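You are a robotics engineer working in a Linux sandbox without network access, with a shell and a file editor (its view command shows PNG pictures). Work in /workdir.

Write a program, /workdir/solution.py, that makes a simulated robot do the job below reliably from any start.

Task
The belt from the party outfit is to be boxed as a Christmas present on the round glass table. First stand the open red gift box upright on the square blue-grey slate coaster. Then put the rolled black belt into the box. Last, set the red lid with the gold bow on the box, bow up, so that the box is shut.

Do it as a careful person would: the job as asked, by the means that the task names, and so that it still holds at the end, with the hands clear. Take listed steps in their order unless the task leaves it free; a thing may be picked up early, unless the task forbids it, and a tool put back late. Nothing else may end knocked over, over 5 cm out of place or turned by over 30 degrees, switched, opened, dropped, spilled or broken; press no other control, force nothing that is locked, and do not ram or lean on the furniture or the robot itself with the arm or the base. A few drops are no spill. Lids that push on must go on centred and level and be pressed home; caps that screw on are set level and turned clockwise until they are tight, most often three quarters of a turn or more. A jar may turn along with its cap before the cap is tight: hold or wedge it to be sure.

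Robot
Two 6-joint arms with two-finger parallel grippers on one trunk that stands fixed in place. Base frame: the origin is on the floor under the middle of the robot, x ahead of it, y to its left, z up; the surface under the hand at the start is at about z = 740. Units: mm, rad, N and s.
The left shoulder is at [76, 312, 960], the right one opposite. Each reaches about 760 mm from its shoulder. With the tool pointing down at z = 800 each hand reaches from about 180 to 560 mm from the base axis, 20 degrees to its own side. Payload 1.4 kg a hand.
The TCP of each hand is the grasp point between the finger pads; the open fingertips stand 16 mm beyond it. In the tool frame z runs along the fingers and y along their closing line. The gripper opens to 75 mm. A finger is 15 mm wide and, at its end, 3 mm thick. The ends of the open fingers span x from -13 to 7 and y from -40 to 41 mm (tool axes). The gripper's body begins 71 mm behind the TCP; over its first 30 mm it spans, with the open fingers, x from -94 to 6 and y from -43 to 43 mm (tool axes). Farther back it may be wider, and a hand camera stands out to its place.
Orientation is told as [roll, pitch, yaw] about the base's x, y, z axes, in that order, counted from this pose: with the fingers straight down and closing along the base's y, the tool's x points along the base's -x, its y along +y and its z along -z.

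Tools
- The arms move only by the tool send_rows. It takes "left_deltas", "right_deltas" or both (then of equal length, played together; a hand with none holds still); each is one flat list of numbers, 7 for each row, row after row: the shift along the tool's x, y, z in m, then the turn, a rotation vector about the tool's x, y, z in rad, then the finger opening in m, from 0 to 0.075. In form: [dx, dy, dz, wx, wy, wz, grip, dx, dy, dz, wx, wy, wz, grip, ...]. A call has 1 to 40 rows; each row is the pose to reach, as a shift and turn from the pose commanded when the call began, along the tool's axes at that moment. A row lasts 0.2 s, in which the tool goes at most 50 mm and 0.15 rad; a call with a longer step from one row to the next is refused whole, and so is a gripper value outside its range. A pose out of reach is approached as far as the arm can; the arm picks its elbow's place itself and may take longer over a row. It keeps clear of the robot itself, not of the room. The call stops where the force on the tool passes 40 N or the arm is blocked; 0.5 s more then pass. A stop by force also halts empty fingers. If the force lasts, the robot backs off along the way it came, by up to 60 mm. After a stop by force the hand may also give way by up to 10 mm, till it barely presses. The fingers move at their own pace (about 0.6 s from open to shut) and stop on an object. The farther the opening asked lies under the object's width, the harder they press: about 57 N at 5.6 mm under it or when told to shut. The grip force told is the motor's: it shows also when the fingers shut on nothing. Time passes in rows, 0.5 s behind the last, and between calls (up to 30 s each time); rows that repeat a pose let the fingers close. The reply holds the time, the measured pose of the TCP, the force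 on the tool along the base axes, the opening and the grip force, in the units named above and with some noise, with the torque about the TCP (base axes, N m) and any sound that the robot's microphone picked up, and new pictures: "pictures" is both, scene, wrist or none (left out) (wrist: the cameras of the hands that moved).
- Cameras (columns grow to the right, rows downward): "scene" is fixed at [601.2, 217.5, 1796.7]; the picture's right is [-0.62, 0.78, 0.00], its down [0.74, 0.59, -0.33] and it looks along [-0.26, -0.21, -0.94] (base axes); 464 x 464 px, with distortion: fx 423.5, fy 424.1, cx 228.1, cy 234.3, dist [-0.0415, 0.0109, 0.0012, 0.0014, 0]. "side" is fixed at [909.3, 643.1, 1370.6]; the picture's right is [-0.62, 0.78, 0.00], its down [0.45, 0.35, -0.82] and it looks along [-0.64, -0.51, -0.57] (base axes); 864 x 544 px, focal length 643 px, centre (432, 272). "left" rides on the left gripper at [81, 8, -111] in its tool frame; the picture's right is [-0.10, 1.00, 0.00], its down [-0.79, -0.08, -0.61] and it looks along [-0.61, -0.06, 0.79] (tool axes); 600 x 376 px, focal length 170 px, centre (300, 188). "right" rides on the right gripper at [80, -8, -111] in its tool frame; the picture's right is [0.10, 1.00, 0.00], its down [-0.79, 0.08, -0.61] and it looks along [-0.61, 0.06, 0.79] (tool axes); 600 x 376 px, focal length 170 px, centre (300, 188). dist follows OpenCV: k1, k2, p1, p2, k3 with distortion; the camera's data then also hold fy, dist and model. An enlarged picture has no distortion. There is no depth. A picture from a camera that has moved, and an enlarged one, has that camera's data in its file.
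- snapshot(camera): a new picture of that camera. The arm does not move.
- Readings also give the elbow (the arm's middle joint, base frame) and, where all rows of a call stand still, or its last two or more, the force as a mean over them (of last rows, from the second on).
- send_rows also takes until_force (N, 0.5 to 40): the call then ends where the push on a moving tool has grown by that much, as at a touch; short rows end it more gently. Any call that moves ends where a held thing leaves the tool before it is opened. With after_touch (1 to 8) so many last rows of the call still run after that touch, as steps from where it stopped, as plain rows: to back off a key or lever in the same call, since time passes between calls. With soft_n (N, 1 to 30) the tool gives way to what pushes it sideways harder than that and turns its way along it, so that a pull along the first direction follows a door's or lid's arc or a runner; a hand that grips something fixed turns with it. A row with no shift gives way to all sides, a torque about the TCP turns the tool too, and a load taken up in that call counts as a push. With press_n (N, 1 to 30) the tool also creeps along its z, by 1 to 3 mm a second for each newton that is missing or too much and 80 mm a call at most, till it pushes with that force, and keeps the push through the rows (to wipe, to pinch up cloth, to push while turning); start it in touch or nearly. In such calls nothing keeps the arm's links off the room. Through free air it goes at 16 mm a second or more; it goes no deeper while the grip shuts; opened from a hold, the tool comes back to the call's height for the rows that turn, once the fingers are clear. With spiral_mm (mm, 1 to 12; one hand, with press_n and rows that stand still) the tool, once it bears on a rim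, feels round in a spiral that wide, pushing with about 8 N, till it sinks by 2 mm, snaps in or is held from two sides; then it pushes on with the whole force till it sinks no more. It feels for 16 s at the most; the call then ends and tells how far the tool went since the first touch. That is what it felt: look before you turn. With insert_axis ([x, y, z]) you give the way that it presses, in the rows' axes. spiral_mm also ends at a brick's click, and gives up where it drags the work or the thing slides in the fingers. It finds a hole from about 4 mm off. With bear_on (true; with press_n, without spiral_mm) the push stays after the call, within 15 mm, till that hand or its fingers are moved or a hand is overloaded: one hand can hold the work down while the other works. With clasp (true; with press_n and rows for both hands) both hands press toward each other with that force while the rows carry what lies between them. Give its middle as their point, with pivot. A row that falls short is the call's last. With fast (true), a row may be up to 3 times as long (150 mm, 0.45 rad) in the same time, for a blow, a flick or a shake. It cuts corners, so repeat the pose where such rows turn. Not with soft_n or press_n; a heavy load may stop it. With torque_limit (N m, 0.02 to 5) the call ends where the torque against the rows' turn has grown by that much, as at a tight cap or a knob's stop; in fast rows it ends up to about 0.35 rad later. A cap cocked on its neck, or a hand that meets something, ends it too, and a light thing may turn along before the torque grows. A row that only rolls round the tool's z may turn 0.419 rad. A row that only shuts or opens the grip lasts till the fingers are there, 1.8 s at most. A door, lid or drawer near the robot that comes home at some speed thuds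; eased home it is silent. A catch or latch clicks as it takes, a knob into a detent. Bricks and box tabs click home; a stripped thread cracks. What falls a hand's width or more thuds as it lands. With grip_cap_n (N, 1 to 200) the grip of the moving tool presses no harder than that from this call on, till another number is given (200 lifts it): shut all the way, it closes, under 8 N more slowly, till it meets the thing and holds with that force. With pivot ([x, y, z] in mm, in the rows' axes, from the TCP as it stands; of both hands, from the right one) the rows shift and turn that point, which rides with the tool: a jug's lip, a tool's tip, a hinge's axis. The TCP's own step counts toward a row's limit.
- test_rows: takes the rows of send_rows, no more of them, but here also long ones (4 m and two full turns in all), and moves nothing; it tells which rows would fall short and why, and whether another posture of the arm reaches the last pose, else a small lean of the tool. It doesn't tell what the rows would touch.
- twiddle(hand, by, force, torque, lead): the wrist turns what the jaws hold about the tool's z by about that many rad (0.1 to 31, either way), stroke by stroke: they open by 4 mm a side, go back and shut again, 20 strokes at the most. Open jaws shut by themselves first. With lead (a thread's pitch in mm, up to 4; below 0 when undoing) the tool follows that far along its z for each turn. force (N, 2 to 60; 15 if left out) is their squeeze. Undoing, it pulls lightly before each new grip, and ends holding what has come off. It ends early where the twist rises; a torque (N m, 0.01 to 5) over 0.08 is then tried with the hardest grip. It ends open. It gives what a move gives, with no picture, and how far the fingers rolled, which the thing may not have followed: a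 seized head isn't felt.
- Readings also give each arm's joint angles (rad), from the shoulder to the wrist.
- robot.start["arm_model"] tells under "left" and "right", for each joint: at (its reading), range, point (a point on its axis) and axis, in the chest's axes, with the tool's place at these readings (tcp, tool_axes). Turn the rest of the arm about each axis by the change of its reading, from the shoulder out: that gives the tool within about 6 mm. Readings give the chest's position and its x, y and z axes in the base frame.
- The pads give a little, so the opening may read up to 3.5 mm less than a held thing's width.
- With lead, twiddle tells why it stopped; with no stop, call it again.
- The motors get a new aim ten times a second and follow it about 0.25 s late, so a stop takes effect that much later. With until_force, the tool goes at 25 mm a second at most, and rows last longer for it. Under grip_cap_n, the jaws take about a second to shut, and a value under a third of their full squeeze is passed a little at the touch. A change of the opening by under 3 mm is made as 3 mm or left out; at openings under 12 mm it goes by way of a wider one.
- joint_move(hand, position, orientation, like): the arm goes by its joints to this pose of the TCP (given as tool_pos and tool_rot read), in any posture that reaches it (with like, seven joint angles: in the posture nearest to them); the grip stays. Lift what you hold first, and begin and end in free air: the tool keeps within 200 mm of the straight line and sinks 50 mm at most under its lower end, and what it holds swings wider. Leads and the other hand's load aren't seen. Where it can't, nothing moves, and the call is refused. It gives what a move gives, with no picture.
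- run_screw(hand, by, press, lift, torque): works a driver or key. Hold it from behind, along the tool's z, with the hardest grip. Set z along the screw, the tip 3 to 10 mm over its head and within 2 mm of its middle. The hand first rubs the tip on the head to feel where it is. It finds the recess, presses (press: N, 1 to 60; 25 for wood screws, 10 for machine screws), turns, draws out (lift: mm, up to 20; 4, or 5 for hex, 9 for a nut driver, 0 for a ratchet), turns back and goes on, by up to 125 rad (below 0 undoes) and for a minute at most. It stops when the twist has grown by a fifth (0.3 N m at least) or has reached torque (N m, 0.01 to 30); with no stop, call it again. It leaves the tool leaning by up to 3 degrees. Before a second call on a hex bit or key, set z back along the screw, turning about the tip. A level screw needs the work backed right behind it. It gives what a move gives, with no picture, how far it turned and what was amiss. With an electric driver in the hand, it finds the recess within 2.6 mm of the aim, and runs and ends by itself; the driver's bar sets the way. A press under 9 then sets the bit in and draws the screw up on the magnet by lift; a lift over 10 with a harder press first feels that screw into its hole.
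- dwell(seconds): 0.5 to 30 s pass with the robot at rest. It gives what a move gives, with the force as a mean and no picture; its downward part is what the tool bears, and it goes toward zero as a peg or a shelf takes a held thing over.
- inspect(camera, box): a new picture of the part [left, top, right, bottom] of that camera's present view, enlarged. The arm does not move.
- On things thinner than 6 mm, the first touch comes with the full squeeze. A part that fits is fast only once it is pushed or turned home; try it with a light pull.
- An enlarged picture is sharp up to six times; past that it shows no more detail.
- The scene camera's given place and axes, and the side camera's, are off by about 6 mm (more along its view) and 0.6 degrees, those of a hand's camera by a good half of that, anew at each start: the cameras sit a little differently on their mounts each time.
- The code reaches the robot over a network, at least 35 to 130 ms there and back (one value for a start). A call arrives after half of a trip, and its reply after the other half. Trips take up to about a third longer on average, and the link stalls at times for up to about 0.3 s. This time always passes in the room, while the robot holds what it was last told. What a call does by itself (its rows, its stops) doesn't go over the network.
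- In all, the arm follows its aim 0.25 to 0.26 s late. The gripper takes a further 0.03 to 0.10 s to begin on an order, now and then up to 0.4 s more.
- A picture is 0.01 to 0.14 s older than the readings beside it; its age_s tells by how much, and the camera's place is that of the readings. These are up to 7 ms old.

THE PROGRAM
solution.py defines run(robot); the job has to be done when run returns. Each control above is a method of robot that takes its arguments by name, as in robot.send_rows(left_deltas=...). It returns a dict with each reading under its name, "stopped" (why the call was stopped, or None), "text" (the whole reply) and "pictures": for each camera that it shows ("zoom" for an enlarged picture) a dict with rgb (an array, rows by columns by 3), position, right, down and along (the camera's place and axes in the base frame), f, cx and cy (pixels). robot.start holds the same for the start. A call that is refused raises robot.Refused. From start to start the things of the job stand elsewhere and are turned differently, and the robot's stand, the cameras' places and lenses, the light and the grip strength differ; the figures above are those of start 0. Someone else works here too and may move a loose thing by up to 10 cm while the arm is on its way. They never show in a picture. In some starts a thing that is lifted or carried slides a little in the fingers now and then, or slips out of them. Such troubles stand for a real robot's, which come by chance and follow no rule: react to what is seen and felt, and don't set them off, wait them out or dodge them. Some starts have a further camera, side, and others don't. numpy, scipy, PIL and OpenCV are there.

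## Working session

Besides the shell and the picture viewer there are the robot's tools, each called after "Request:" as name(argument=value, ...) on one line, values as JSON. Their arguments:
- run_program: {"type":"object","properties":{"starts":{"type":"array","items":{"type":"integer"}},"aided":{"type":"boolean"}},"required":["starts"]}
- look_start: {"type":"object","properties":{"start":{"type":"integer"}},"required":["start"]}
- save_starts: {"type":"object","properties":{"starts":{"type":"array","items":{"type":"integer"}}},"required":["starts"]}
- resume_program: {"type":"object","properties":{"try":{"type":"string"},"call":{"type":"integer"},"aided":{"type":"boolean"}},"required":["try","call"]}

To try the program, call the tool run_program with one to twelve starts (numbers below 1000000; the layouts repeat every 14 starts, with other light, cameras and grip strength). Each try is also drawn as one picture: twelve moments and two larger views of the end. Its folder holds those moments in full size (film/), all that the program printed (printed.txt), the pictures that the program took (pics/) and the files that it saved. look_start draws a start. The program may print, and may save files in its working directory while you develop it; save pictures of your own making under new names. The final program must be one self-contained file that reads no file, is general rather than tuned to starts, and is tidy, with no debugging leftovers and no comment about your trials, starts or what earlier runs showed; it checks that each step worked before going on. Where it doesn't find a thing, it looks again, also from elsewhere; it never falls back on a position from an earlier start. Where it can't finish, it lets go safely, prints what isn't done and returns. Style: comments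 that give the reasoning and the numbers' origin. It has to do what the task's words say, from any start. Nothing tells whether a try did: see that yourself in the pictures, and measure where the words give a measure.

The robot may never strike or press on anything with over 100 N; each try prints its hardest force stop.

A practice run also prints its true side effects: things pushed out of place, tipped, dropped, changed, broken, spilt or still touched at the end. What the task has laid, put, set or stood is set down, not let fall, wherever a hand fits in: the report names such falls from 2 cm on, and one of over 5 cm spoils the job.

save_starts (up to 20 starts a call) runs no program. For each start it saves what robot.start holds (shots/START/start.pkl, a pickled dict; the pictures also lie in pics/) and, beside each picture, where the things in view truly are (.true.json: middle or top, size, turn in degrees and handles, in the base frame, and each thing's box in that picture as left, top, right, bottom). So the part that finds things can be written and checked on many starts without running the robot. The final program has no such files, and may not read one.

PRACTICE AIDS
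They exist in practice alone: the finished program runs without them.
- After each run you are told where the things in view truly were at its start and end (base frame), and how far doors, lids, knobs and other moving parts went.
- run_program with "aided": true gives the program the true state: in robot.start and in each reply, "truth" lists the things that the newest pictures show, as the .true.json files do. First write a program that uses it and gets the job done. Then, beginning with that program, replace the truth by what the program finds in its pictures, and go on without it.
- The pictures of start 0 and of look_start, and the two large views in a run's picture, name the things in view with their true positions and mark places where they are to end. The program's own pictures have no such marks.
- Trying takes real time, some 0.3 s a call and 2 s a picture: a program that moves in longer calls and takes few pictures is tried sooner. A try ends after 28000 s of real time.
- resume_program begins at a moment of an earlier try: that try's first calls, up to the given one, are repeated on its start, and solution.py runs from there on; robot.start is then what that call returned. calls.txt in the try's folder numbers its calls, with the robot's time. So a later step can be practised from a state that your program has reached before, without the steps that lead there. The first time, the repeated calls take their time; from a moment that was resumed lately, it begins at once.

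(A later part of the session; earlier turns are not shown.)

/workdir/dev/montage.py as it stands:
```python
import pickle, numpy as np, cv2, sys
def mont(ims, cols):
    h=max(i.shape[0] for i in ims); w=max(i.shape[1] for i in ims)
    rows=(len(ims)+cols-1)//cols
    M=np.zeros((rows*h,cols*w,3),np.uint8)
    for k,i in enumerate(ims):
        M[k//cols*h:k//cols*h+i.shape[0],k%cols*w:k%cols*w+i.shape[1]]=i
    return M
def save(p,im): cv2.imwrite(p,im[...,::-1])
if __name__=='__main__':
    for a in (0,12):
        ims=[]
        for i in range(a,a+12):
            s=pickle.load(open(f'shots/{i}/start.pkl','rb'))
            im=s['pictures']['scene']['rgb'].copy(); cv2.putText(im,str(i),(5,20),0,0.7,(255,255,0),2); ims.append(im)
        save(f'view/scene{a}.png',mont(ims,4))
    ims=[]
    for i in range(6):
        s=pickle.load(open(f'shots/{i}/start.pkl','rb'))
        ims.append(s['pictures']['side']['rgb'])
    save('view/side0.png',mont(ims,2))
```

View /workdir/view/scene0.png

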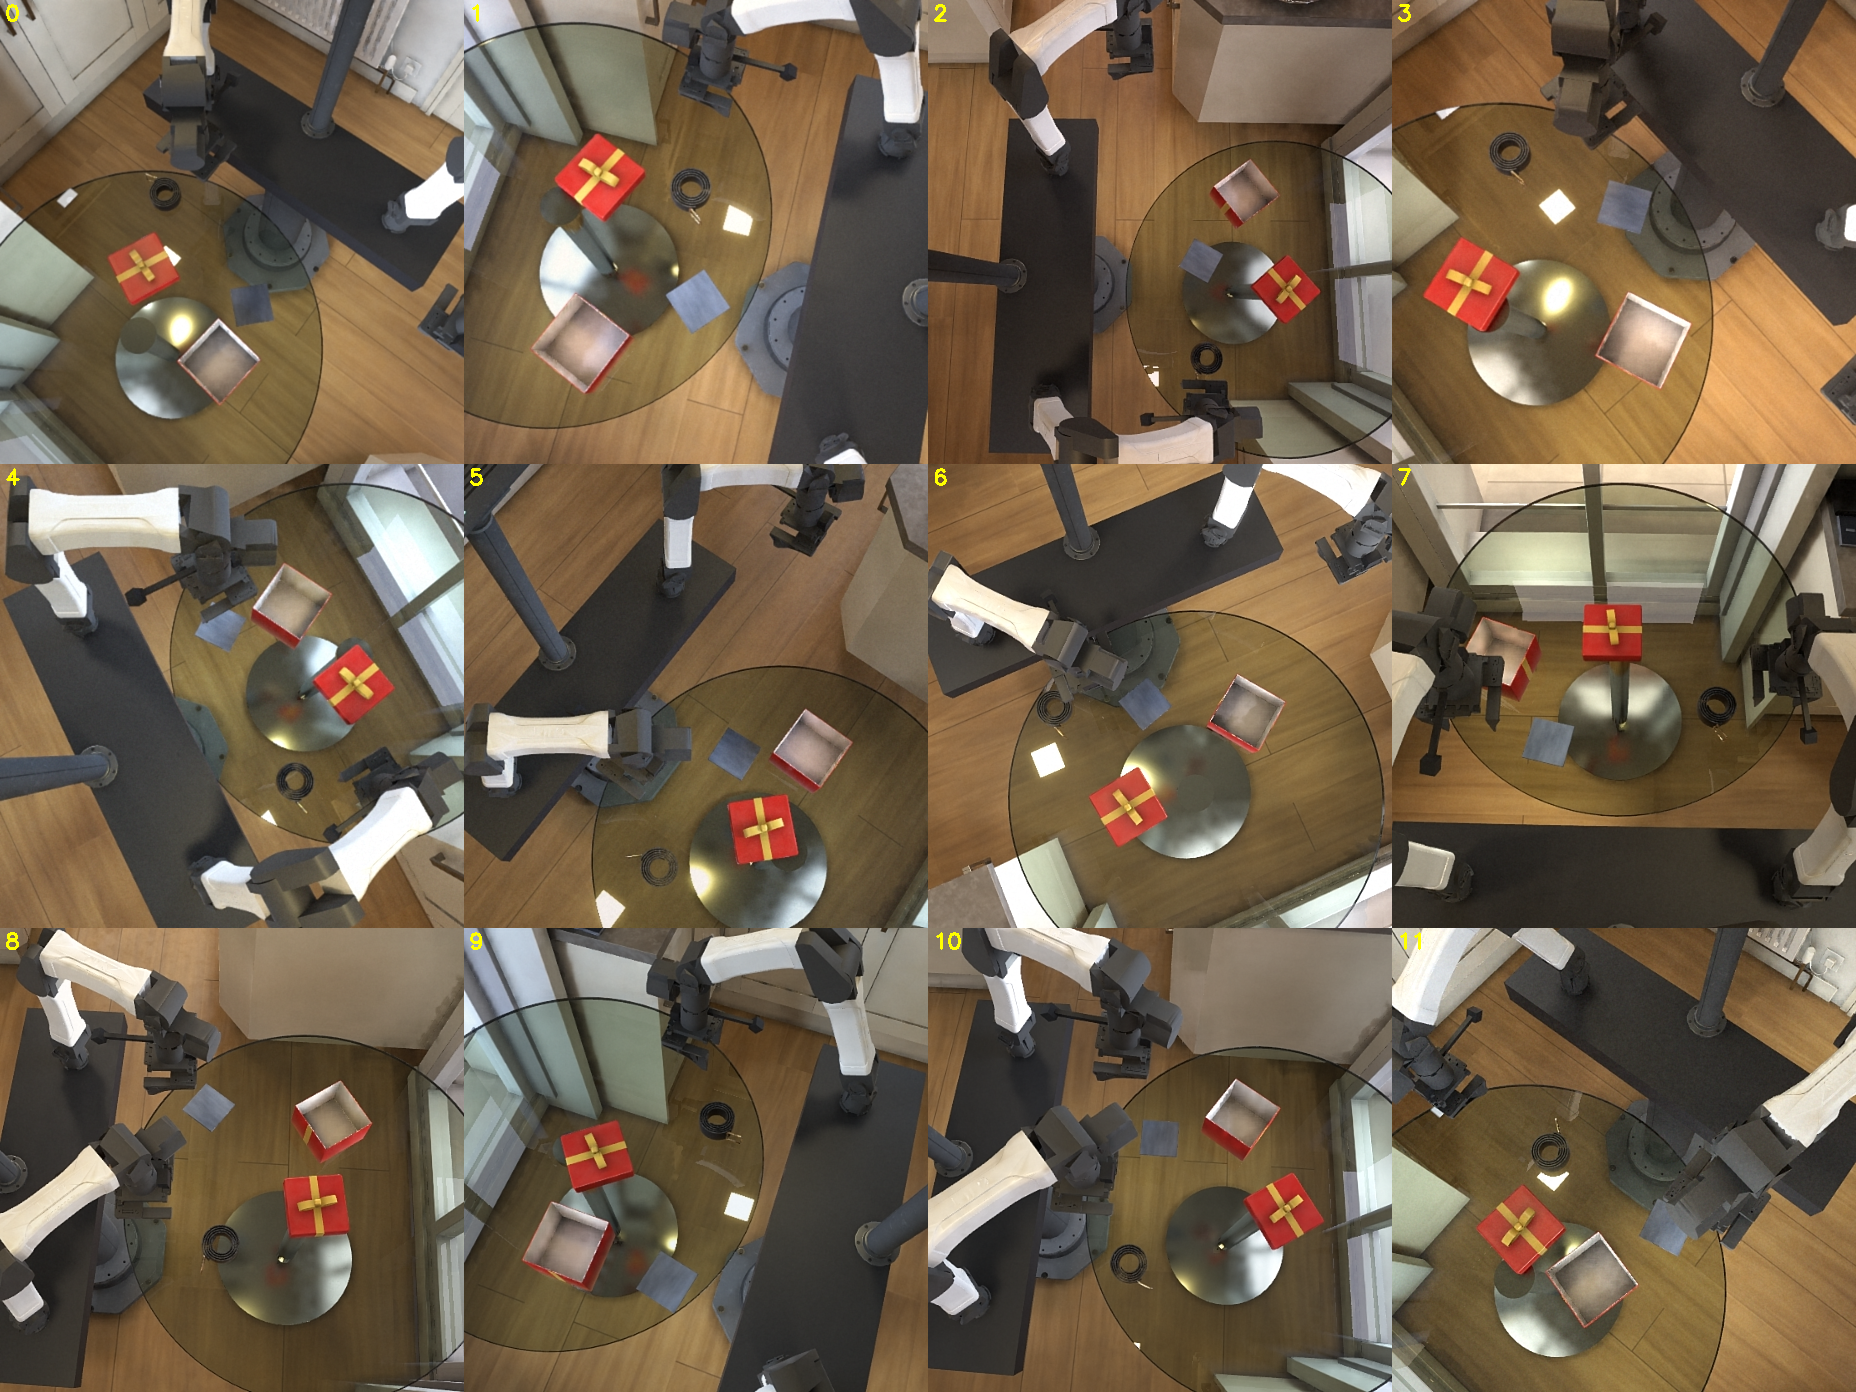

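View /workdir/view/side0.png

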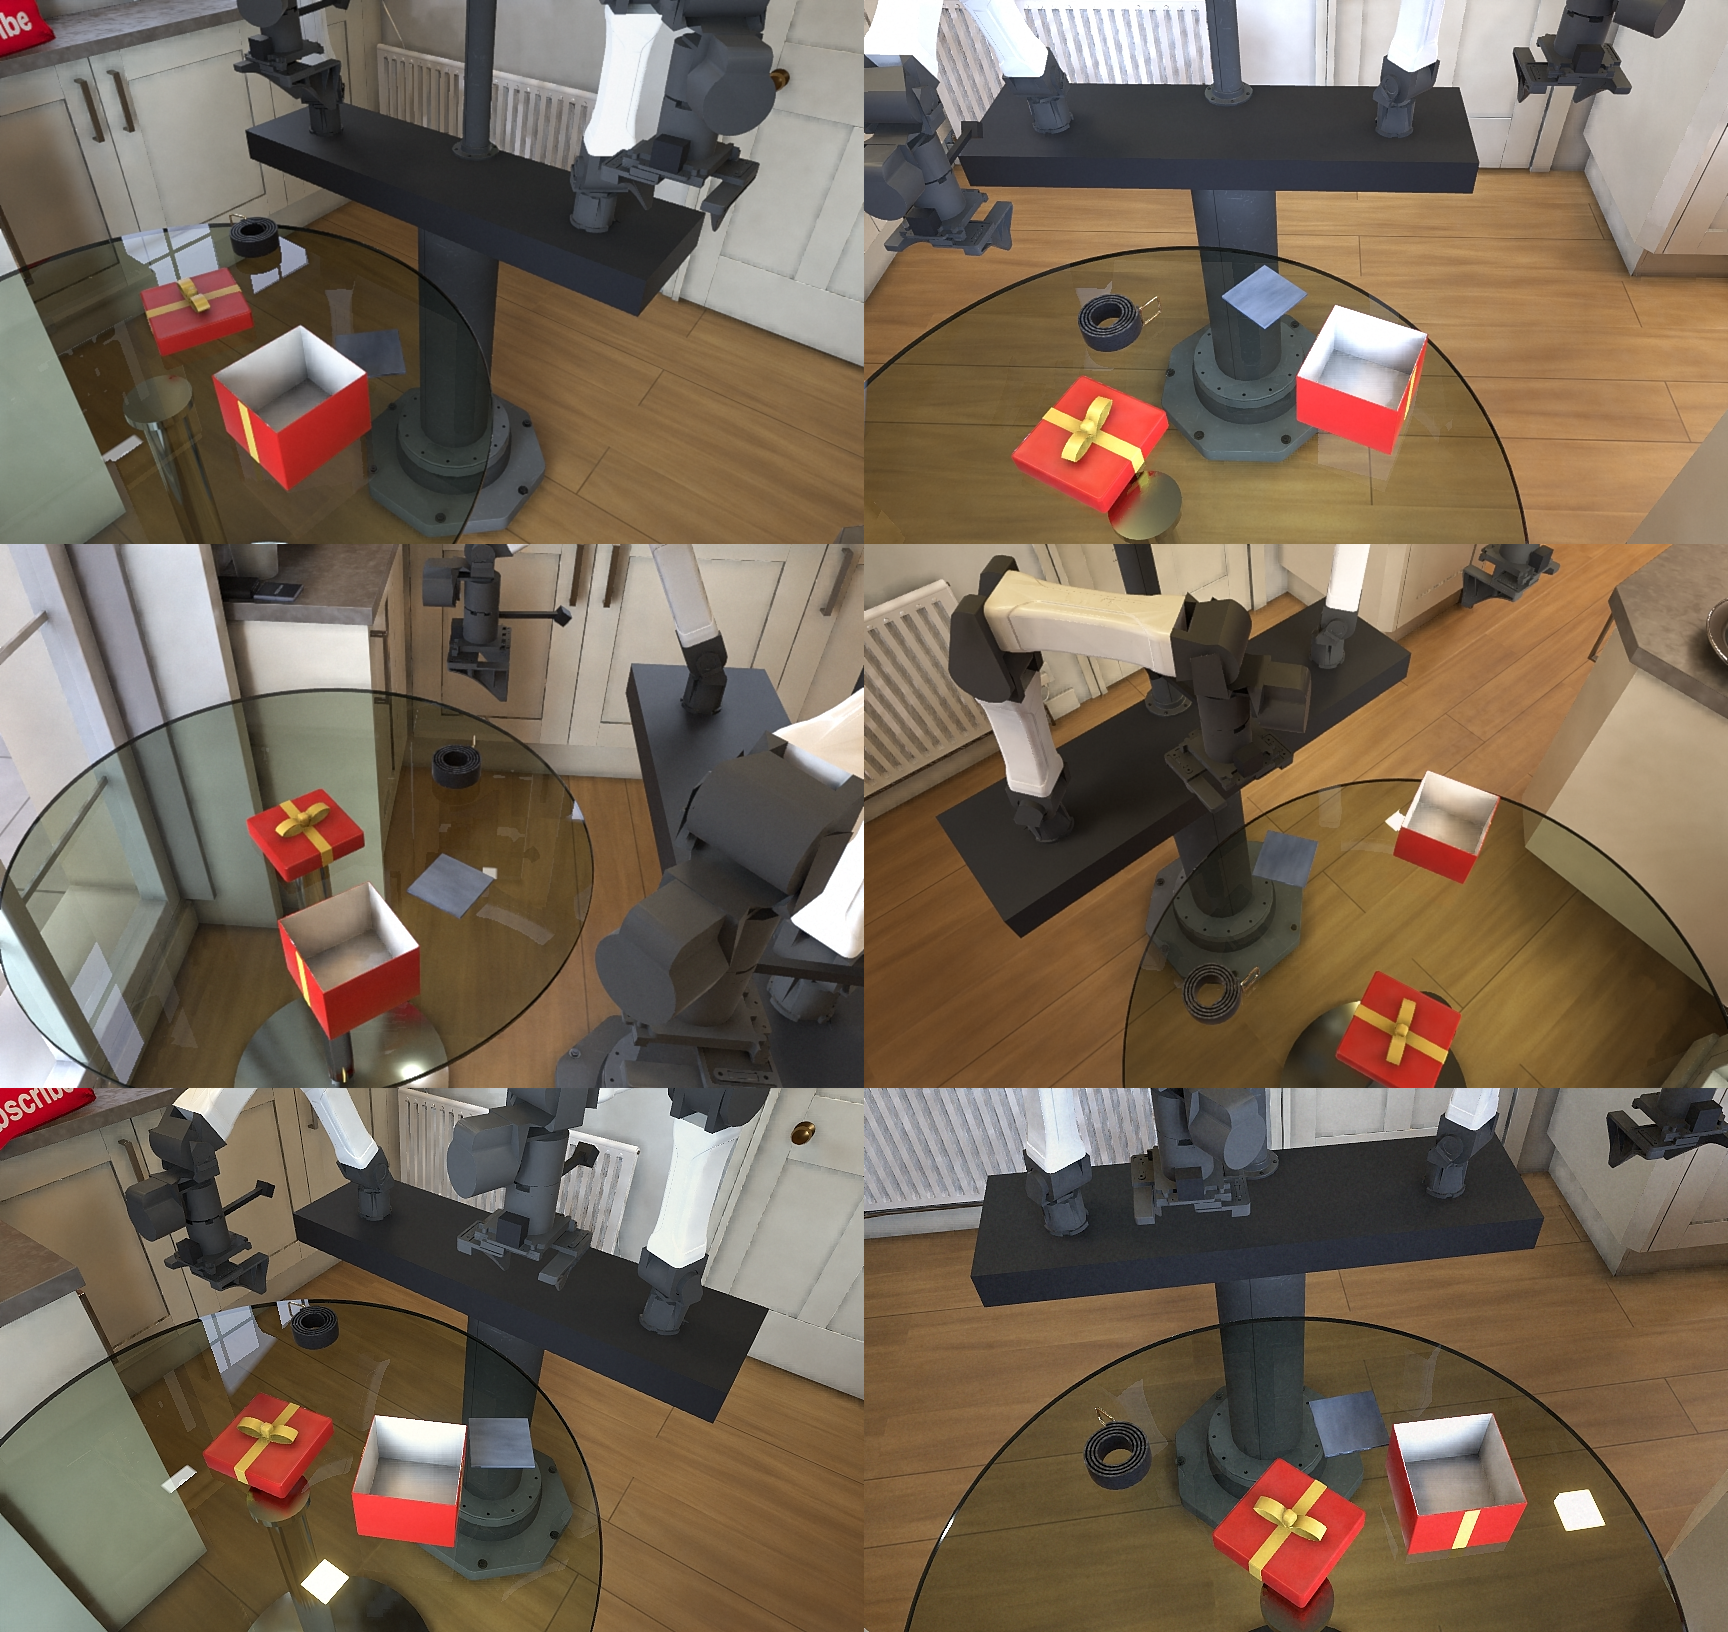

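```bash
cd /workdir; cat > solution.py <<'E'
import numpy as np, cv2, pickle
def run(robot):
    s=robot.start
    print(s.keys()); print(s['truth'])
    import json
    for cam in ('scene','side'):
        p=s['pictures'][cam]
        tr=s['truth']
        things = tr if isinstance(tr,list) else tr
        for t in things:
            if 'centre' not in t: continue
            c=np.array(t['centre'])-p['position']
            z=c@p['along']; u=p['cx']+p['f']*(c@p['right'])/z; v=p['cy']+p['f']*(c@p['down'])/z
            r=p['f']*110/z
            try:
                o=robot.inspect(camera=cam,box=[int(u-r),int(v-r),int(u+r),int(v+r)])
                print(cam,t['name'],[int(u-r),int(v-r),int(u+r),int(v+r)],o['time_s'] if 'time_s' in o else None,{k:(x.shape if k=='rgb' else x) for k,x in o['pictures']['zoom'].items()})
            except robot.Refused as e: print('refused',e)
    print(o['text'])
E
```

```text
(no output)
```

Request:
run_program(starts=[1], aided=true)

```text
start 1: the program ran to its end; ended at 1 s after 8 calls; force stops 0; side effects: none; picture: runs/003_start1/film.png
truly, at the start (base frame, mm): gift box middle [549.0, 232.0, 788.0], turned 158.0 degrees; slate coaster middle [361.0, 90.0, 742.0], turned 49.0 degrees; rolled belt middle [428.0, -119.0, 759.0], turned 116.0 degrees; gift box top [549.0, 232.0, 744.0], turned 158.0 degrees; gift box lid middle [631.0, -112.0, 766.0], turned -24.0 degrees
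truly, at the end (base frame, mm): gift box middle [549.0, 232.0, 788.0], turned 158.0 degrees; slate coaster middle [361.0, 90.0, 742.0], turned 49.0 degrees; rolled belt middle [428.0, -119.0, 759.0], turned 116.0 degrees; gift box top [549.0, 232.0, 744.0], turned 158.0 degrees; gift box lid middle [631.0, -112.0, 766.0], turned -24.0 degrees
 -24.0, 'tilt': 0, 'foot_top_z': [740.0, 792.0]}]
scene gift box [64, 287, 180, 403] None {'position': array([ 340. ,  239.7, 1827.3]), 'right': array([-0.9677, -0.252 ,  0.    ]), 'down': array([-0.2434,  0.9349, -0.2584]), 'along': array([ 0.0651, -0.25  , -0.966 ]), 'f': 2123.8, 'cx': 654.4, 'cy': -207.5, 'age_s': 0.1, 'rgb': (464, 464, 3)}
scene slate coaster [182, 246, 291, 355] None {'position': array([ 340. ,  239.7, 1827.3]), 'right': array([-0.9677, -0.252 ,  0.    ]), 'down': array([-0.2434,  0.9349, -0.2584]), 'along': array([ 0.0651, -0.25  , -0.966 ]), 'f': 2282.2, 'cx': 196.4, 'cy': -49.3, 'age_s': 0.103, 'rgb': (464, 464, 3)}
scene rolled belt [178, 143, 283, 248] None {'position': array([ 340. ,  239.7, 1827.3]), 'right': array([-0.9677, -0.252 ,  0.    ]), 'down': array([-0.2434,  0.9349, -0.2584]), 'along': array([ 0.0651, -0.25  , -0.966 ]), 'f': 2369.6, 'cx': 221.3, 'cy': 403.3, 'age_s': 0.106, 'rgb': (464, 464, 3)}
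scene gift box lid [84, 122, 188, 226] None {'position': array([ 340. ,  239.7, 1827.3]), 'right': array([-0.9677, -0.252 ,  0.    ]), 'down': array([-0.2434,  0.9349, -0.2584]), 'along': array([ 0.0651, -0.25  , -0.966 ]), 'f': 2375.3, 'cx': 641.4, 'cy': 499.9, 'age_s': 0.109, 'rgb': (464, 464, 3)}
side gift box [416, 293, 582, 459] None {'position': array([1095.3,  163. , 1525.4]), 'right': array([-0.0375,  0.9993,  0.    ]), 'down': array([ 0.706 ,  0.0265, -0.7077]), 'along': array([-0.7072, -0.0266, -0.7065]), 'f': 2246.1, 'cx': 212.4, 'cy': -68.8, 'age_s': 0.115, 'rgb': (544, 864, 3)}
side slate coaster [332, 223, 473, 363] None {'position': array([1095.3,  163. , 1525.4]), 'right': array([-0.0375,  0.9993,  0.    ]), 'down': array([ 0.706 ,  0.0265, -0.7077]), 'along': array([-0.7072, -0.0266, -0.7065]), 'f': 2663.2, 'cx': 546.6, 'cy': 190.4, 'age_s': 0.095, 'rgb': (544, 864, 3)}
side rolled belt [185, 240, 333, 388] None {'position': array([1095.3,  163. , 1525.4]), 'right': array([-0.0375,  0.9993,  0.    ]), 'down': array([ 0.706 ,  0.0265, -0.7077]), 'along': array([-0.7072, -0.0266, -0.7065]), 'f': 2519.3, 'cx': 1067.9, 'cy': 117.6, 'age_s': 0.108, 'rgb': (544, 864, 3)}
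side gift box lid [143, 344, 316, 517] None {'position': array([1095.3,  163. , 1525.4]), 'right': array([-0.0375,  0.9993,  0.    ]), 'down': array([ 0.706 ,  0.0265, -0.7077]), 'along': array([-0.7072, -0.0266, -0.7065]), 'f': 2155.2, 'cx': 1068.8, 'cy': -226.4, 'age_s': 0.111, 'rgb': (544, 864, 3)}
3.14 times; it has an f, cx and cy of its own
```

```bash
cd /workdir; ls -R runs/003_start1 | head -60; cat runs/003_start1/calls.txt; head -c 1500 runs/003_start1/printed.txt; python3 - <<'E'
import sys; sys.path.insert(0,'dev')
from montage import *
import glob
fs=sorted(glob.glob('runs/003_start1/pics/*zoom*.png'))
ims=[cv2.imread(f)[...,::-1] for f in fs]
ims=[i if i.shape[1]==464 else i[:,160:704] for i in ims]
save('view/z.png',mont(ims,4))
E
```

```text
runs/003_start1:
calls.txt
film
film.png
pics
printed.txt
solution.py

runs/003_start1/film:
00_0s.png
01_0s.png
02_0s.png
03_0s.png
04_0s.png
05_0s.png
06_1s.png
07_1s.png
08_1s.png
09_1s.png
10_1s.png
11_1s.png

runs/003_start1/pics:
000_left.json
000_left.png
000_right.json
000_right.png
000_scene.json
000_scene.png
000_side.json
000_side.png
001_zoom.json
001_zoom.png
002_zoom.json
002_zoom.png
003_zoom.json
003_zoom.png
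004_zoom.json
004_zoom.png
005_zoom.json
005_zoom.png
006_zoom.json
006_zoom.png
007_zoom.json
007_zoom.png
008_zoom.json
008_zoom.png
1 0.1 s inspect
2 0.1 s inspect
3 0.2 s inspect
4 0.3 s inspect
5 0.3 s inspect
6 0.4 s inspect
7 0.5 s inspect
8 0.6 s inspect
dict_keys(['stopped', 'text', 'time_s', 'left_tool_pos', 'left_tool_rot', 'left_ft_force', 'left_ft_torque', 'left_grip_width', 'left_finger_force', 'left_joint angles', 'left_elbow', 'right_tool_pos', 'right_tool_rot', 'right_ft_force', 'right_ft_torque', 'right_grip_width', 'right_finger_force', 'right_joint angles', 'right_elbow', 'chest position', 'chest axes', 'truth', 'pictures', 'arm_model'])
[{'name': 'gift box', 'centre': [549.0, 232.0, 788.0], 'size': [131.0, 131.0, 97.0], 'yaw': 158.0, 'tilt': 0, 'foot_top_z': [740.0, 837.0]}, {'name': 'slate coaster', 'centre': [361.0, 90.0, 742.0], 'size': [95.0, 95.0, 4.0], 'yaw': 49.0, 'tilt': 0, 'foot_top_z': [740.0, 744.0]}, {'name': 'rolled belt', 'centre': [428.0, -119.0, 759.0], 'size': [124.0, 86.0, 38.0], 'yaw': 116.0, 'tilt': 1, 'foot_top_z': [739.0, 778.0]}, {'name': 'gift box', 'top': [549.0, 232.0, 744.0], 'size': [124.0, 124.0], 'yaw': 158.0}, {'name': 'gift box lid', 'centre': [631.0, -112.0, 766.0], 'size': [139.0, 139.0, 52.0], 'yaw': -24.0, 'tilt': 0, 'foot_top_z': [740.0, 792.0]}]
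scene gift box [64, 287, 180, 403] None {'position': array([ 340. ,  239.7, 1827.3]), 'right': array([-0.9677, -0.252 ,  0.    ]), 'down': array([-0.2434,  0.9349, -0.2584]), 'along': array([ 0.0651, -0.25  , -0.966 ]), 'f': 2123.8, 'cx': 654.4, 'cy': -207.5, 'age_s': 0.1, 'rgb': (464, 464, 3)}
scene slate coaster [182, 246, 291, 355] None {'position': array([ 340. ,  239.7, 1827.3]), 'right': array([-0.9677, -0.252 ,  0.    ]), 'down
```

View /workdir/view/z.png

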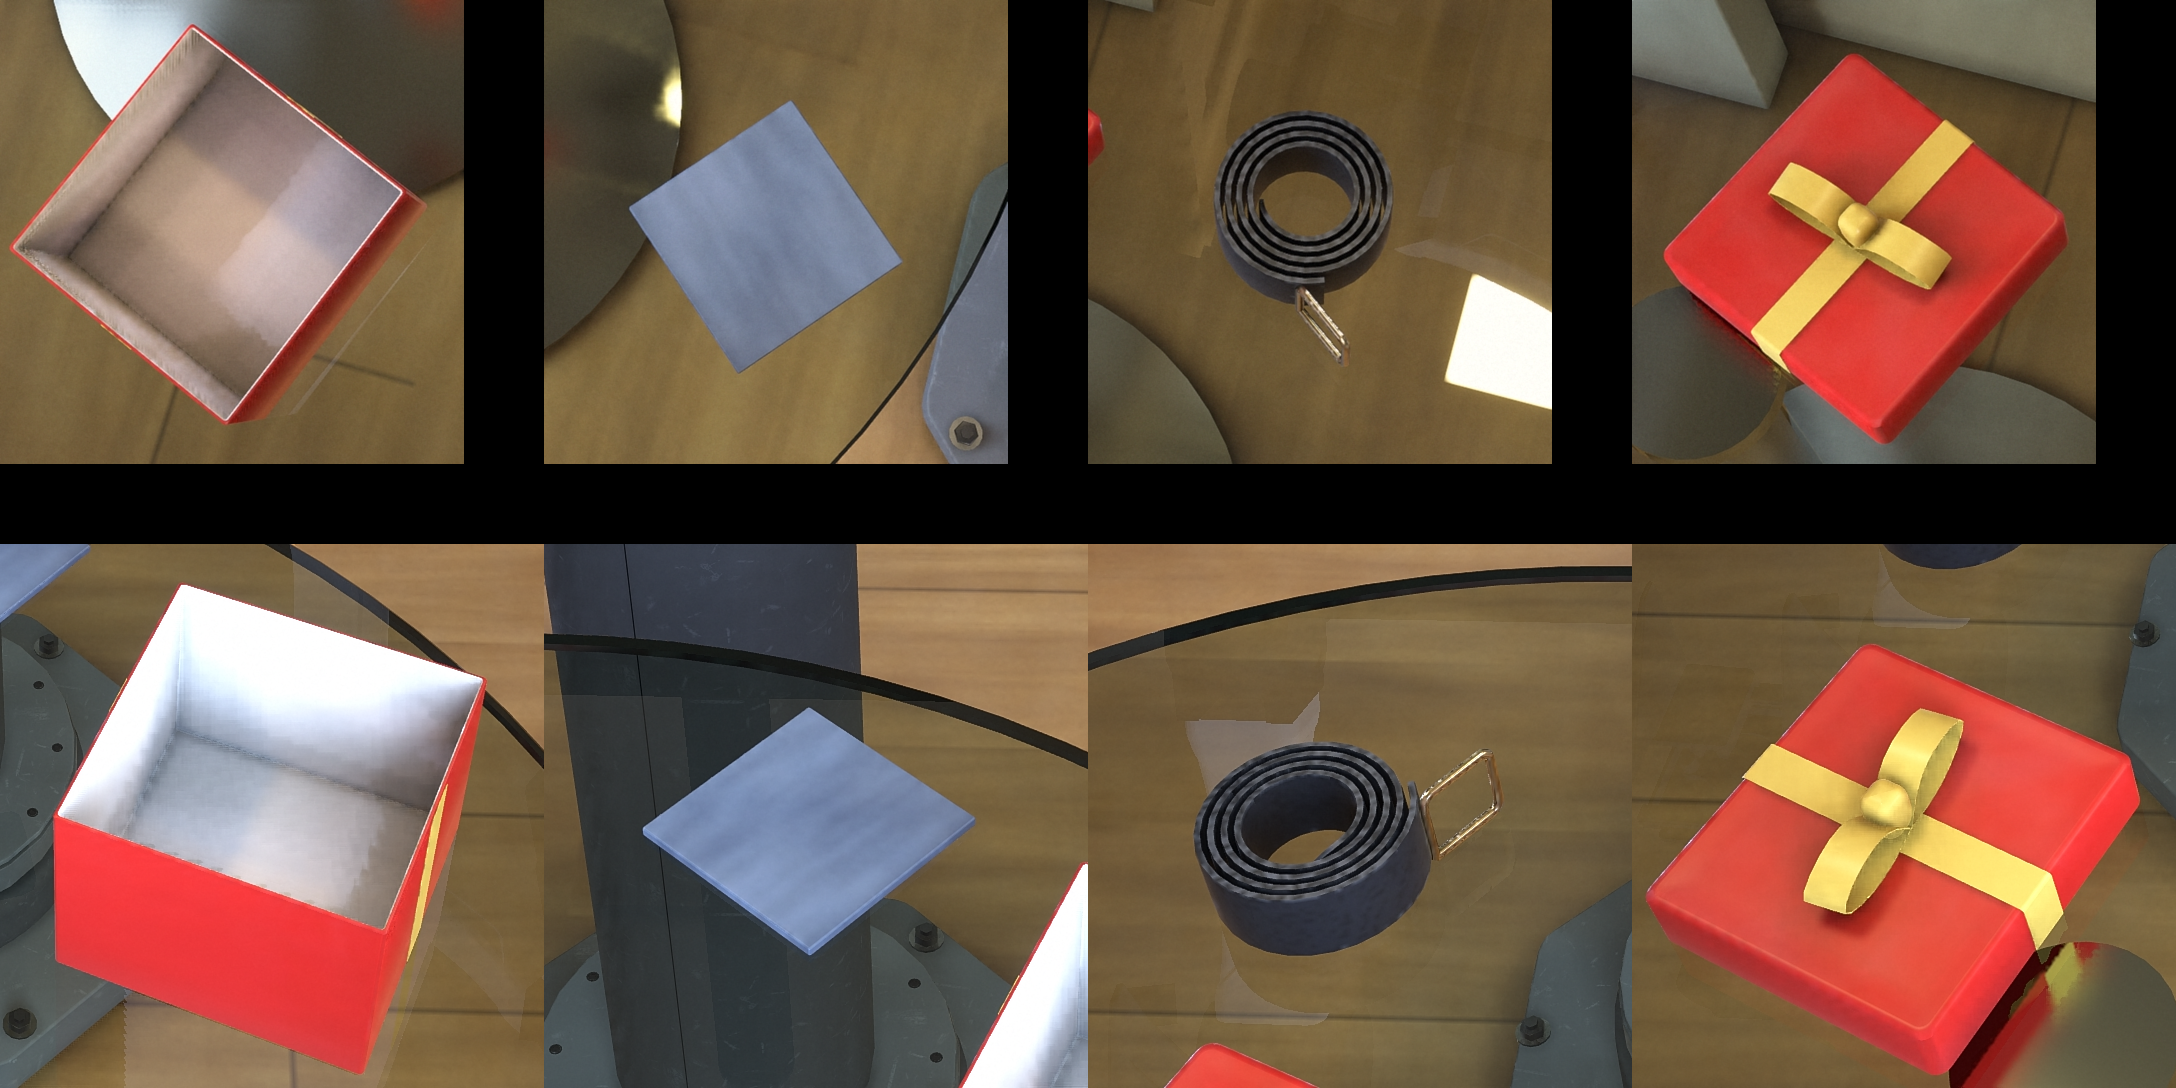

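```bash
cd /workdir; cat > dev/k0.py <<'E'
import pickle, numpy as np
np.set_printoptions(precision=3,suppress=True,linewidth=160)
from scipy.spatial.transform import Rotation as Rot
for i in (0,1,7):
  s=pickle.load(open(f'shots/{i}/start.pkl','rb'))
  for h in ('left','right'):
    m=s['arm_model'][h]
    at=np.array(m['at']); pt=np.array(m['point']); ax=np.array(m['axis'])
    # points at q = nominal
    q=np.array([0,0,0,np.pi/2,np.pi/2,np.pi/2,0])
    R=np.eye(3); t=np.zeros(3); out=[]
    for j in range(7):
        out.append((R@pt[j]+t,R@ax[j]))
        if j==2: continue
        a=ax[j]/np.linalg.norm(ax[j]); Rj=Rot.from_rotvec(a*(q[j]-at[j])).as_matrix()
        t=R@(pt[j]-Rj@pt[j])+t; R=R@Rj
    print(i,h,s[h+'_tool_rot'])
    if i==0:
        for o in out: print(o[0],o[1])
    print(R@m['tcp']+t, (R@np.array(m['tool_axes']).T).T.ravel())
E
python3 dev/k0.py
cat > solution.py <<'E'
import numpy as np, cv2, pickle
from scipy.spatial.transform import Rotation as Rot
R0=np.diag([-1.,1,-1])
def rot(rpy): return Rot.from_euler('xyz',rpy).as_matrix()@R0
def run(robot):
    s=robot.start
    P=np.array(s['right_tool_pos']); R=rot(s['right_tool_rot'])
    def go(P1,R1,g=75,hold=0,**kw):
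        nonlocal P,R
        d=R.T@(P1-P); w=Rot.from_matrix(R.T@R1).as_rotvec()
        n=int(max(1,np.ceil(np.linalg.norm(d)/30),np.ceil(np.linalg.norm(w)/0.1)))
        rows=[]
        for k in list(range(1,n+1))+[n]*hold: rows+=list(d*k/n/1000)+list(w*k/n)+[g/1000]
        o=robot.send_rows(right_deltas=rows,**kw); P,R=P1,R1
        print('cmd',P1,Rot.from_matrix(R1@R0.T).as_euler('xyz').round(3),'->',o['right_tool_pos'],o['right_tool_rot'],o['right_ft_force'],o['time_s'],o['stopped'])
        return o
    o=go(np.array([400,-150,950.]),rot([0,0,0]),pictures='both'); print(o['text']); print(o.keys())
    o=robot.dwell(seconds=1); print(o['text'])
    o=go(np.array([400,-150,950.]),rot([0,-.5,.4]),pictures='wrist')
    for k in range(6): go(P+[1,0,0],R)
    for k in range(6): go(P+[0,1,0],R)
    for k in range(6): go(P+[0,0,1],R)
    for k in range(6): go(P+[0,0,-1],R)
    print(robot.test_rows(right_deltas=[0,0,.5,0,0,0,.075])['text'])
    o=go(np.array([330,-280,780.]),rot([0,-.3,0]),g=0)
    o=go(np.array([330,-280,730.]),rot([0,-.3,0]),g=0,until_force=4,pictures='both'); print(o['text'])
    o=robot.send_rows(right_deltas=[0,0,0,0,0,0,0]*2);print(o['text'])
    o=robot.send_rows(right_deltas=[0,0,-.03,0,0,0,0]);print(o['text'])
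    o=robot.joint_move(hand='right',position=[400,-150,950],orientation=[0,0,0]);print(o['text'])
    o=robot.send_rows(right_deltas=sum([[-.04*k,0,0,0,0,0,0] for k in range(1,8)],[]));print(o['text'])
    o=robot.send_rows(right_deltas=sum([[.04*k,0,0,0,0,0,0] for k in range(1,3)],[]));print(o['text'])
E
```

```text
0 left [0.012, 0.0, 0.001]
[ 60.  300.  -40.9] [ 0.  0. -1.]
[ 79.962 299.987  -0.   ] [-0.  1.  0.]
[ 79.962 299.987  -0.   ] [0. 0. 0.]
[ 79.941 299.956 264.045] [-0.  1.  0.]
[324.979 299.971 324.014] [-0.  1.  0.]
[364.476 299.964 250.008] [1. 0. 0.]
[324.945 300.008 214.708] [-0.  0.  1.]
[280.946 300.054  83.698] [-1.  0. -0.  0.  1. -0.  0. -0. -1.]
0 right [0.002, -0.005, 0.003]
[  60.  -300.   -40.9] [0. 0. 1.]
[  79.948 -299.984    0.   ] [0. 1. 0.]
[  79.948 -299.984    0.   ] [0. 0. 0.]
[  80.045 -300.002  263.966] [0. 1. 0.]
[ 325.023 -299.998  324.001] [0. 1. 0.]
[ 364.482 -300.043  250.   ] [-1.  0. -0.]
[ 325.046 -300.02   214.7  ] [ 0. -0. -1.]
[ 281.075 -300.091   83.723] [-1.  0. -0.  0.  1. -0.  0. -0. -1.]
1 left [0.012, 0.001, 0.002]
[280.973 300.01   83.697] [-1. -0. -0.  0.  1.  0.  0.  0. -1.]
1 right [0.005, 0.002, 0.002]
[ 281.073 -299.99    83.639] [-1. -0. -0. -0.  1.  0. -0.  0. -1.]
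7 left [-0.006, 0.003, 0.0]
[281.025 299.995  83.628] [-1.  0.  0.  0.  1.  0. -0.  0. -1.]
7 right [-0.005, -0.014, 0.009]
[ 280.956 -300.02    83.705] [-1.  0.  0.  0.  1. -0. -0.  0. -1.]
```

Request:
run_program(starts=[1], aided=true)

```text
start 1: the program ran to its end; ended at 34 s after 35 calls; force stops 0; side effects: none; picture: runs/004_start1/film.png
truly, at the start (base frame, mm): gift box middle [549.0, 232.0, 788.0], turned 158.0 degrees; slate coaster middle [361.0, 90.0, 742.0], turned 49.0 degrees; rolled belt middle [428.0, -119.0, 759.0], turned 116.0 degrees; gift box top [549.0, 232.0, 744.0], turned 158.0 degrees; gift box lid middle [631.0, -112.0, 766.0], turned -24.0 degrees
truly, at the end (base frame, mm): gift box middle [549.0, 232.0, 788.0], turned 158.0 degrees; slate coaster middle [361.0, 90.0, 742.0], turned 49.0 degrees; rolled belt middle [428.0, -119.0, 759.0], turned 116.0 degrees; gift box top [549.0, 232.0, 744.0], turned 158.0 degrees; gift box lid middle [631.0, -112.0, 766.0], turned -24.0 degrees
's z of: [2.094, -2.269]
chest position: [0.1, -0.1, 959.8]
chest axes: [[1.0, 0.0, 0.0], [0.0, 1.0, 0.0], [0.0, 0.0, 1.0]]
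time_s: 31.6
left_tool_pos: [229.8, 494.3, 1027.0]
left_tool_rot: [0.012, 0.001, 0.002]
left_ft_force: [0.3, 1.2, 0.9]
left_ft_torque: [0.0, -0.01, 0.0]
left_grip_width: 75.0
left_finger_force: 0.1
left_joint angles: [-0.731, 0.072, 0.0, 1.564, 1.499, 1.581, -0.73]
left_elbow: [89.1, 325.9, 1223.0]
right_tool_pos: [399.1, -151.2, 950.8]
right_tool_rot: [-0.005, -0.003, 0.003]
right_ft_force: [-7.2, -3.2, -2.8]
right_ft_torque: [0.04, -0.05, 0.06]
right_grip_width: 0.0
right_finger_force: 34.7
right_joint angles: [0.374, 0.553, 0.0, 1.232, 1.356, 1.576, 0.368]
right_elbow: [207.8, -242.3, 1185.0]
chest position: [0.1, -0.1, 959.8]
chest axes: [[1.0, 0.0, 0.0], [0.0, 1.0, 0.0], [0.0, 0.0, 1.0]]
time_s: 32.5
left_tool_pos: [229.8, 494.3, 1027.0]
left_tool_rot: [0.012, 0.001, 0.002]
left_ft_force: [-0.8, -1.0, -0.6]
left_ft_torque: [0.04, -0.02, 0.02]
left_grip_width: 75.0
left_finger_force: 0.1
left_joint angles: [-0.731, 0.073, 0.0, 1.564, 1.499, 1.581, -0.73]
left_elbow: [89.1, 325.9, 1223.0]
right_tool_pos: [454.6, -151.0, 953.9]
right_tool_rot: [0.003, -0.016, -0.004]
right_ft_force: [4.7, 3.1, 2.7]
right_ft_torque: [-0.1, 0.03, -0.06]
right_grip_width: 0.0
right_finger_force: 34.3
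right_joint angles: [0.328, 0.82, 0.0, 0.77, 1.534, 1.573, 0.332]
right_elbow: [262.0, -231.0, 1140.0]
right hand out of reach, approached as far as the arm can: row 2 (row 2: joint 4 at its end (1 is at the shoulder); short by 27.0 mm and 0.0 rad)
right joints allow a turn about the tool's z of: [1.745, -2.443]
chest position: [0.1, -0.1, 959.8]
chest axes: [[1.0, 0.0, 0.0], [0.0, 1.0, 0.0], [0.0, 0.0, 1.0]]
time_s: 33.5
left_tool_pos: [229.8, 494.2, 1027.0]
left_tool_rot: [0.012, 0.001, 0.002]
left_ft_force: [0.7, 0.1, 0.2]
left_ft_torque: [0.02, 0.0, 0.02]
left_grip_width: 75.0
left_finger_force: 0.0
left_joint angles: [-0.731, 0.072, 0.0, 1.564, 1.499, 1.581, -0.73]
left_elbow: [89.1, 325.9, 1223.0]
right_tool_pos: [372.7, -148.7, 943.3]
right_tool_rot: [-0.002, 0.004, 0.004]
right_ft_force: [6.0, 2.0, 1.3]
right_ft_torque: [-0.07, 0.04, 0.11]
right_grip_width: 0.0
right_finger_force: 34.6
right_joint angles: [0.401, 0.456, 0.0, 1.408, 1.281, 1.573, 0.4]
right_elbow: [185.1, -247.0, 1197.1]
right joints allow a turn about the tool's z of: [1.571, -2.618]
chest position: [0.1, -0.1, 959.8]
chest axes: [[1.0, 0.0, 0.0], [0.0, 1.0, 0.0], [0.0, 0.0, 1.0]]
```

```bash
cd /workdir; grep -v -E '^(left_|chest|right_elbow|right joints allow|right_ft_torque)' runs/004_start1/printed.txt | head -110 | cut -c1-330
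```

```text
cmd [ 400. -150.  950.] [0. 0. 0.] -> [401.0, -148.7, 951.6] [0.012, -0.002, 0.005] [-8.3, -4.0, -2.5] 1.8 None
time_s: 1.8
right_tool_pos: [401.0, -148.7, 951.6]
right_tool_rot: [0.012, -0.002, 0.005]
right_ft_force: [-8.3, -4.0, -2.5]
right_grip_width: 75.0
right_finger_force: 0.1
right_joint angles: [0.37, 0.56, 0.0, 1.216, 1.36, 1.559, 0.365]
dict_keys(['stopped', 'text', 'time_s', 'left_tool_pos', 'left_tool_rot', 'left_ft_force', 'left_ft_torque', 'left_grip_width', 'left_finger_force', 'left_joint angles', 'left_elbow', 'right_tool_pos', 'right_tool_rot', 'right_ft_force', 'right_ft_torque', 'right_grip_width', 'right_finger_force', 'right_joint angles', 'right_el
time_s: 3.4
right_tool_pos: [401.2, -148.6, 951.7]
right_tool_rot: [0.014, -0.002, 0.005]
right_ft_force: [-4.9, -2.1, -0.9]
right_mean force: [-5.04, -2.17, -1.74]
right_grip_width: 75.0
right_finger_force: 0.0
right_joint angles: [0.37, 0.56, 0.0, 1.216, 1.358, 1.559, 0.365]
cmd [ 400. -150.  950.] [ 0.  -0.5  0.4] -> [400.6, -150.3, 949.1] [0.002, -0.489, 0.394] [4.7, 1.5, 2.1] 5.3 None
cmd [ 401. -150.  950.] [ 0.  -0.5  0.4] -> [400.7, -150.7, 949.0] [0.0, -0.489, 0.394] [1.6, 0.6, 0.0] 6.1 None
cmd [ 402. -150.  950.] [ 0.  -0.5  0.4] -> [400.8, -150.8, 949.0] [0.0, -0.489, 0.394] [0.4, 0.3, -0.7] 6.9 None
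cmd [ 403. -150.  950.] [ 0.  -0.5  0.4] -> [401.0, -151.8, 948.8] [0.0, -0.489, 0.396] [-1.9, -0.6, -2.1] 7.7 None
cmd [ 404. -150.  950.] [ 0.  -0.5  0.4] -> [401.0, -151.8, 948.9] [0.0, -0.489, 0.396] [-2.5, -0.2, -0.7] 8.4 None
cmd [ 405. -150.  950.] [ 0.  -0.5  0.4] -> [401.8, -151.6, 949.4] [0.0, -0.491, 0.398] [-3.1, -0.3, -1.3] 9.2 None
cmd [ 406. -150.  950.] [ 0.  -0.5  0.4] -> [402.7, -151.5, 949.7] [-0.002, -0.491, 0.398] [-4.3, -0.4, -1.4] 10.0 None
cmd [ 406. -149.  950.] [ 0.  -0.5  0.4] -> [402.9, -150.8, 949.8] [-0.002, -0.491, 0.4] [-5.0, -1.6, -1.7] 10.7 None
cmd [ 406. -148.  950.] [ 0.  -0.5  0.4] -> [403.7, -150.1, 950.3] [-0.002, -0.494, 0.4] [-3.7, -1.5, -1.7] 11.5 None
cmd [ 406. -147.  950.] [ 0.  -0.5  0.4] -> [403.5, -149.7, 950.3] [-0.002, -0.494, 0.401] [-3.2, -1.6, -0.7] 12.3 None
cmd [ 406. -146.  950.] [ 0.  -0.5  0.4] -> [403.6, -148.3, 950.0] [0.0, -0.492, 0.402] [-2.3, -1.7, -0.4] 13.0 None
cmd [ 406. -145.  950.] [ 0.  -0.5  0.4] -> [403.6, -148.3, 950.0] [0.0, -0.492, 0.403] [-2.3, -2.1, -1.1] 13.8 None
cmd [ 406. -144.  950.] [ 0.  -0.5  0.4] -> [403.4, -147.6, 950.0] [0.0, -0.492, 0.403] [-2.4, -2.0, -0.5] 14.6 None
cmd [ 406. -144.  951.] [ 0.  -0.5  0.4] -> [403.4, -146.4, 950.4] [0.0, -0.493, 0.403] [-3.2, -1.9, -1.0] 15.3 None
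cmd [ 406. -144.  952.] [ 0.  -0.5  0.4] -> [404.0, -146.3, 951.3] [0.0, -0.495, 0.403] [-3.4, -2.1, -1.4] 16.1 None
cmd [ 406. -144.  953.] [ 0.  -0.5  0.4] -> [404.7, -145.6, 952.6] [0.0, -0.499, 0.403] [-1.2, -2.0, -2.2] 16.9 None
cmd [ 406. -144.  954.] [ 0.  -0.5  0.4] -> [404.6, -146.1, 953.6] [0.001, -0.499, 0.403] [-2.5, -2.2, -0.9] 17.6 None
cmd [ 406. -144.  955.] [ 0.  -0.5  0.4] -> [406.0, -145.5, 955.6] [0.002, -0.503, 0.403] [-3.5, -2.2, -1.3] 18.4 None
cmd [ 406. -144.  956.] [ 0.  -0.5  0.4] -> [405.4, -145.5, 955.5] [0.001, -0.499, 0.403] [-1.9, -1.7, -2.4] 19.2 None
cmd [ 406. -144.  955.] [ 0.  -0.5  0.4] -> [405.4, -145.5, 955.5] [0.001, -0.499, 0.403] [-2.1, -1.0, -0.5] 20.0 None
cmd [ 406. -144.  954.] [ 0.  -0.5  0.4] -> [405.5, -145.5, 955.5] [0.001, -0.499, 0.403] [-1.8, -1.2, -1.4] 20.7 None
cmd [ 406. -144.  953.] [ 0.  -0.5  0.4] -> [405.6, -145.4, 955.4] [0.001, -0.499, 0.403] [-0.1, -0.9, 2.0] 21.6 None
cmd [ 406. -144.  952.] [ 0.  -0.5  0.4] -> [406.3, -145.3, 955.2] [0.002, -0.502, 0.403] [-0.6, -1.2, 1.7] 22.4 None
cmd [ 406. -144.  951.] [ 0.  -0.5  0.4] -> [406.3, -145.1, 955.2] [0.002, -0.502, 0.403] [0.3, 0.2, 1.8] 23.1 None
cmd [ 406. -144.  950.] [ 0.  -0.5  0.4] -> [406.3, -145.1, 955.1] [0.002, -0.502, 0.403] [-0.4, 0.0, 2.2] 23.9 None
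right hand would fall short: row 1 (row 1: the arm is stretched; short by 64.0 mm and 0.0 rad; no clear posture reaches the last pose from here)
cmd [ 330. -280.  780.] [ 0.  -0.3  0. ] -> [331.8, -280.2, 781.4] [0.002, -0.311, -0.004] [0.0, 0.7, 1.7] 26.1 None
cmd [ 330. -280.  730.] [ 0.  -0.3  0. ] -> [332.6, -280.2, 753.8] [0.0, -0.304, -0.004] [1.7, 1.7, -1.1] 28.2 stopped in row 2 (right hand): the force on the tool changed by as much as was asked; the commanded pose now lies on the row's line, as far along as the tool got
time_s: 28.2
right_tool_pos: [332.6, -280.2, 753.8]
right_tool_rot: [0.0, -0.304, -0.004]
right_ft_force: [1.7, 1.7, -1.1]
right_grip_width: 0.0
right_finger_force: 34.6
right_joint angles: [0.073, 0.34, 0.0, 2.475, 0.023, 1.593, 0.073]
stopped in row 2 (right hand): the force on the tool changed by as much as was asked; the commanded pose now lies on the row's line, as far along as the tool got
time_s: 29.2
right_tool_pos: [332.6, -280.2, 753.7]
right_tool_rot: [0.0, -0.304, -0.004]
right_ft_force: [0.4, 0.7, -0.2]
right_mean force: [1.18, 0.9, -0.43]
right_grip_width: 0.0
right_finger_force: 35.0
right_joint angles: [0.073, 0.34, 0.0, 2.475, 0.023, 1.593, 0.073]
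time_s: 30.0
right_tool_pos: [321.7, -279.8, 781.2]
right_tool_rot: [0.0, -0.303, 0.0]
right_ft_force: [4.3, -0.9, -2.1]
right_grip_width: 0.0
right_finger_force: 34.5
right_joint angles: [0.079, 0.201, 0.0, 2.492, 0.145, 1.595, 0.075]
time_s: 31.6
right_tool_pos: [399.1, -151.2, 950.8]
right_tool_rot: [-0.005, -0.003, 0.003]
right_ft_force: [-7.2, -3.2, -2.8]
right_grip_width: 0.0
right_finger_force: 34.7
right_joint angles: [0.374, 0.553, 0.0, 1.232, 1.356, 1.576, 0.368]
time_s: 32.5
right_tool_pos: [454.6, -151.0, 953.9]
right_tool_rot: [0.003, -0.016, -0.004]
right_ft_force: [4.7, 3.1, 2.7]
right_grip_width: 0.0
right_finger_force: 34.3
right_joint angles: [0.328, 0.82, 0.0, 0.77, 1.534, 1.573, 0.332]
right hand out of reach, approached as far as the arm can: row 2 (row 2: joint 4 at its end (1 is at the shoulder); short by 27.0 mm and 0.0 rad)
time_s: 33.5
right_tool_pos: [372.7, -148.7, 943.3]
right_tool_rot: [-0.002, 0.004, 0.004]
right_ft_force: [6.0, 2.0, 1.3]
right_grip_width: 0.0
right_finger_force: 34.6
right_joint angles: [0.401, 0.456, 0.0, 1.408, 1.281, 1.573, 0.4]
```

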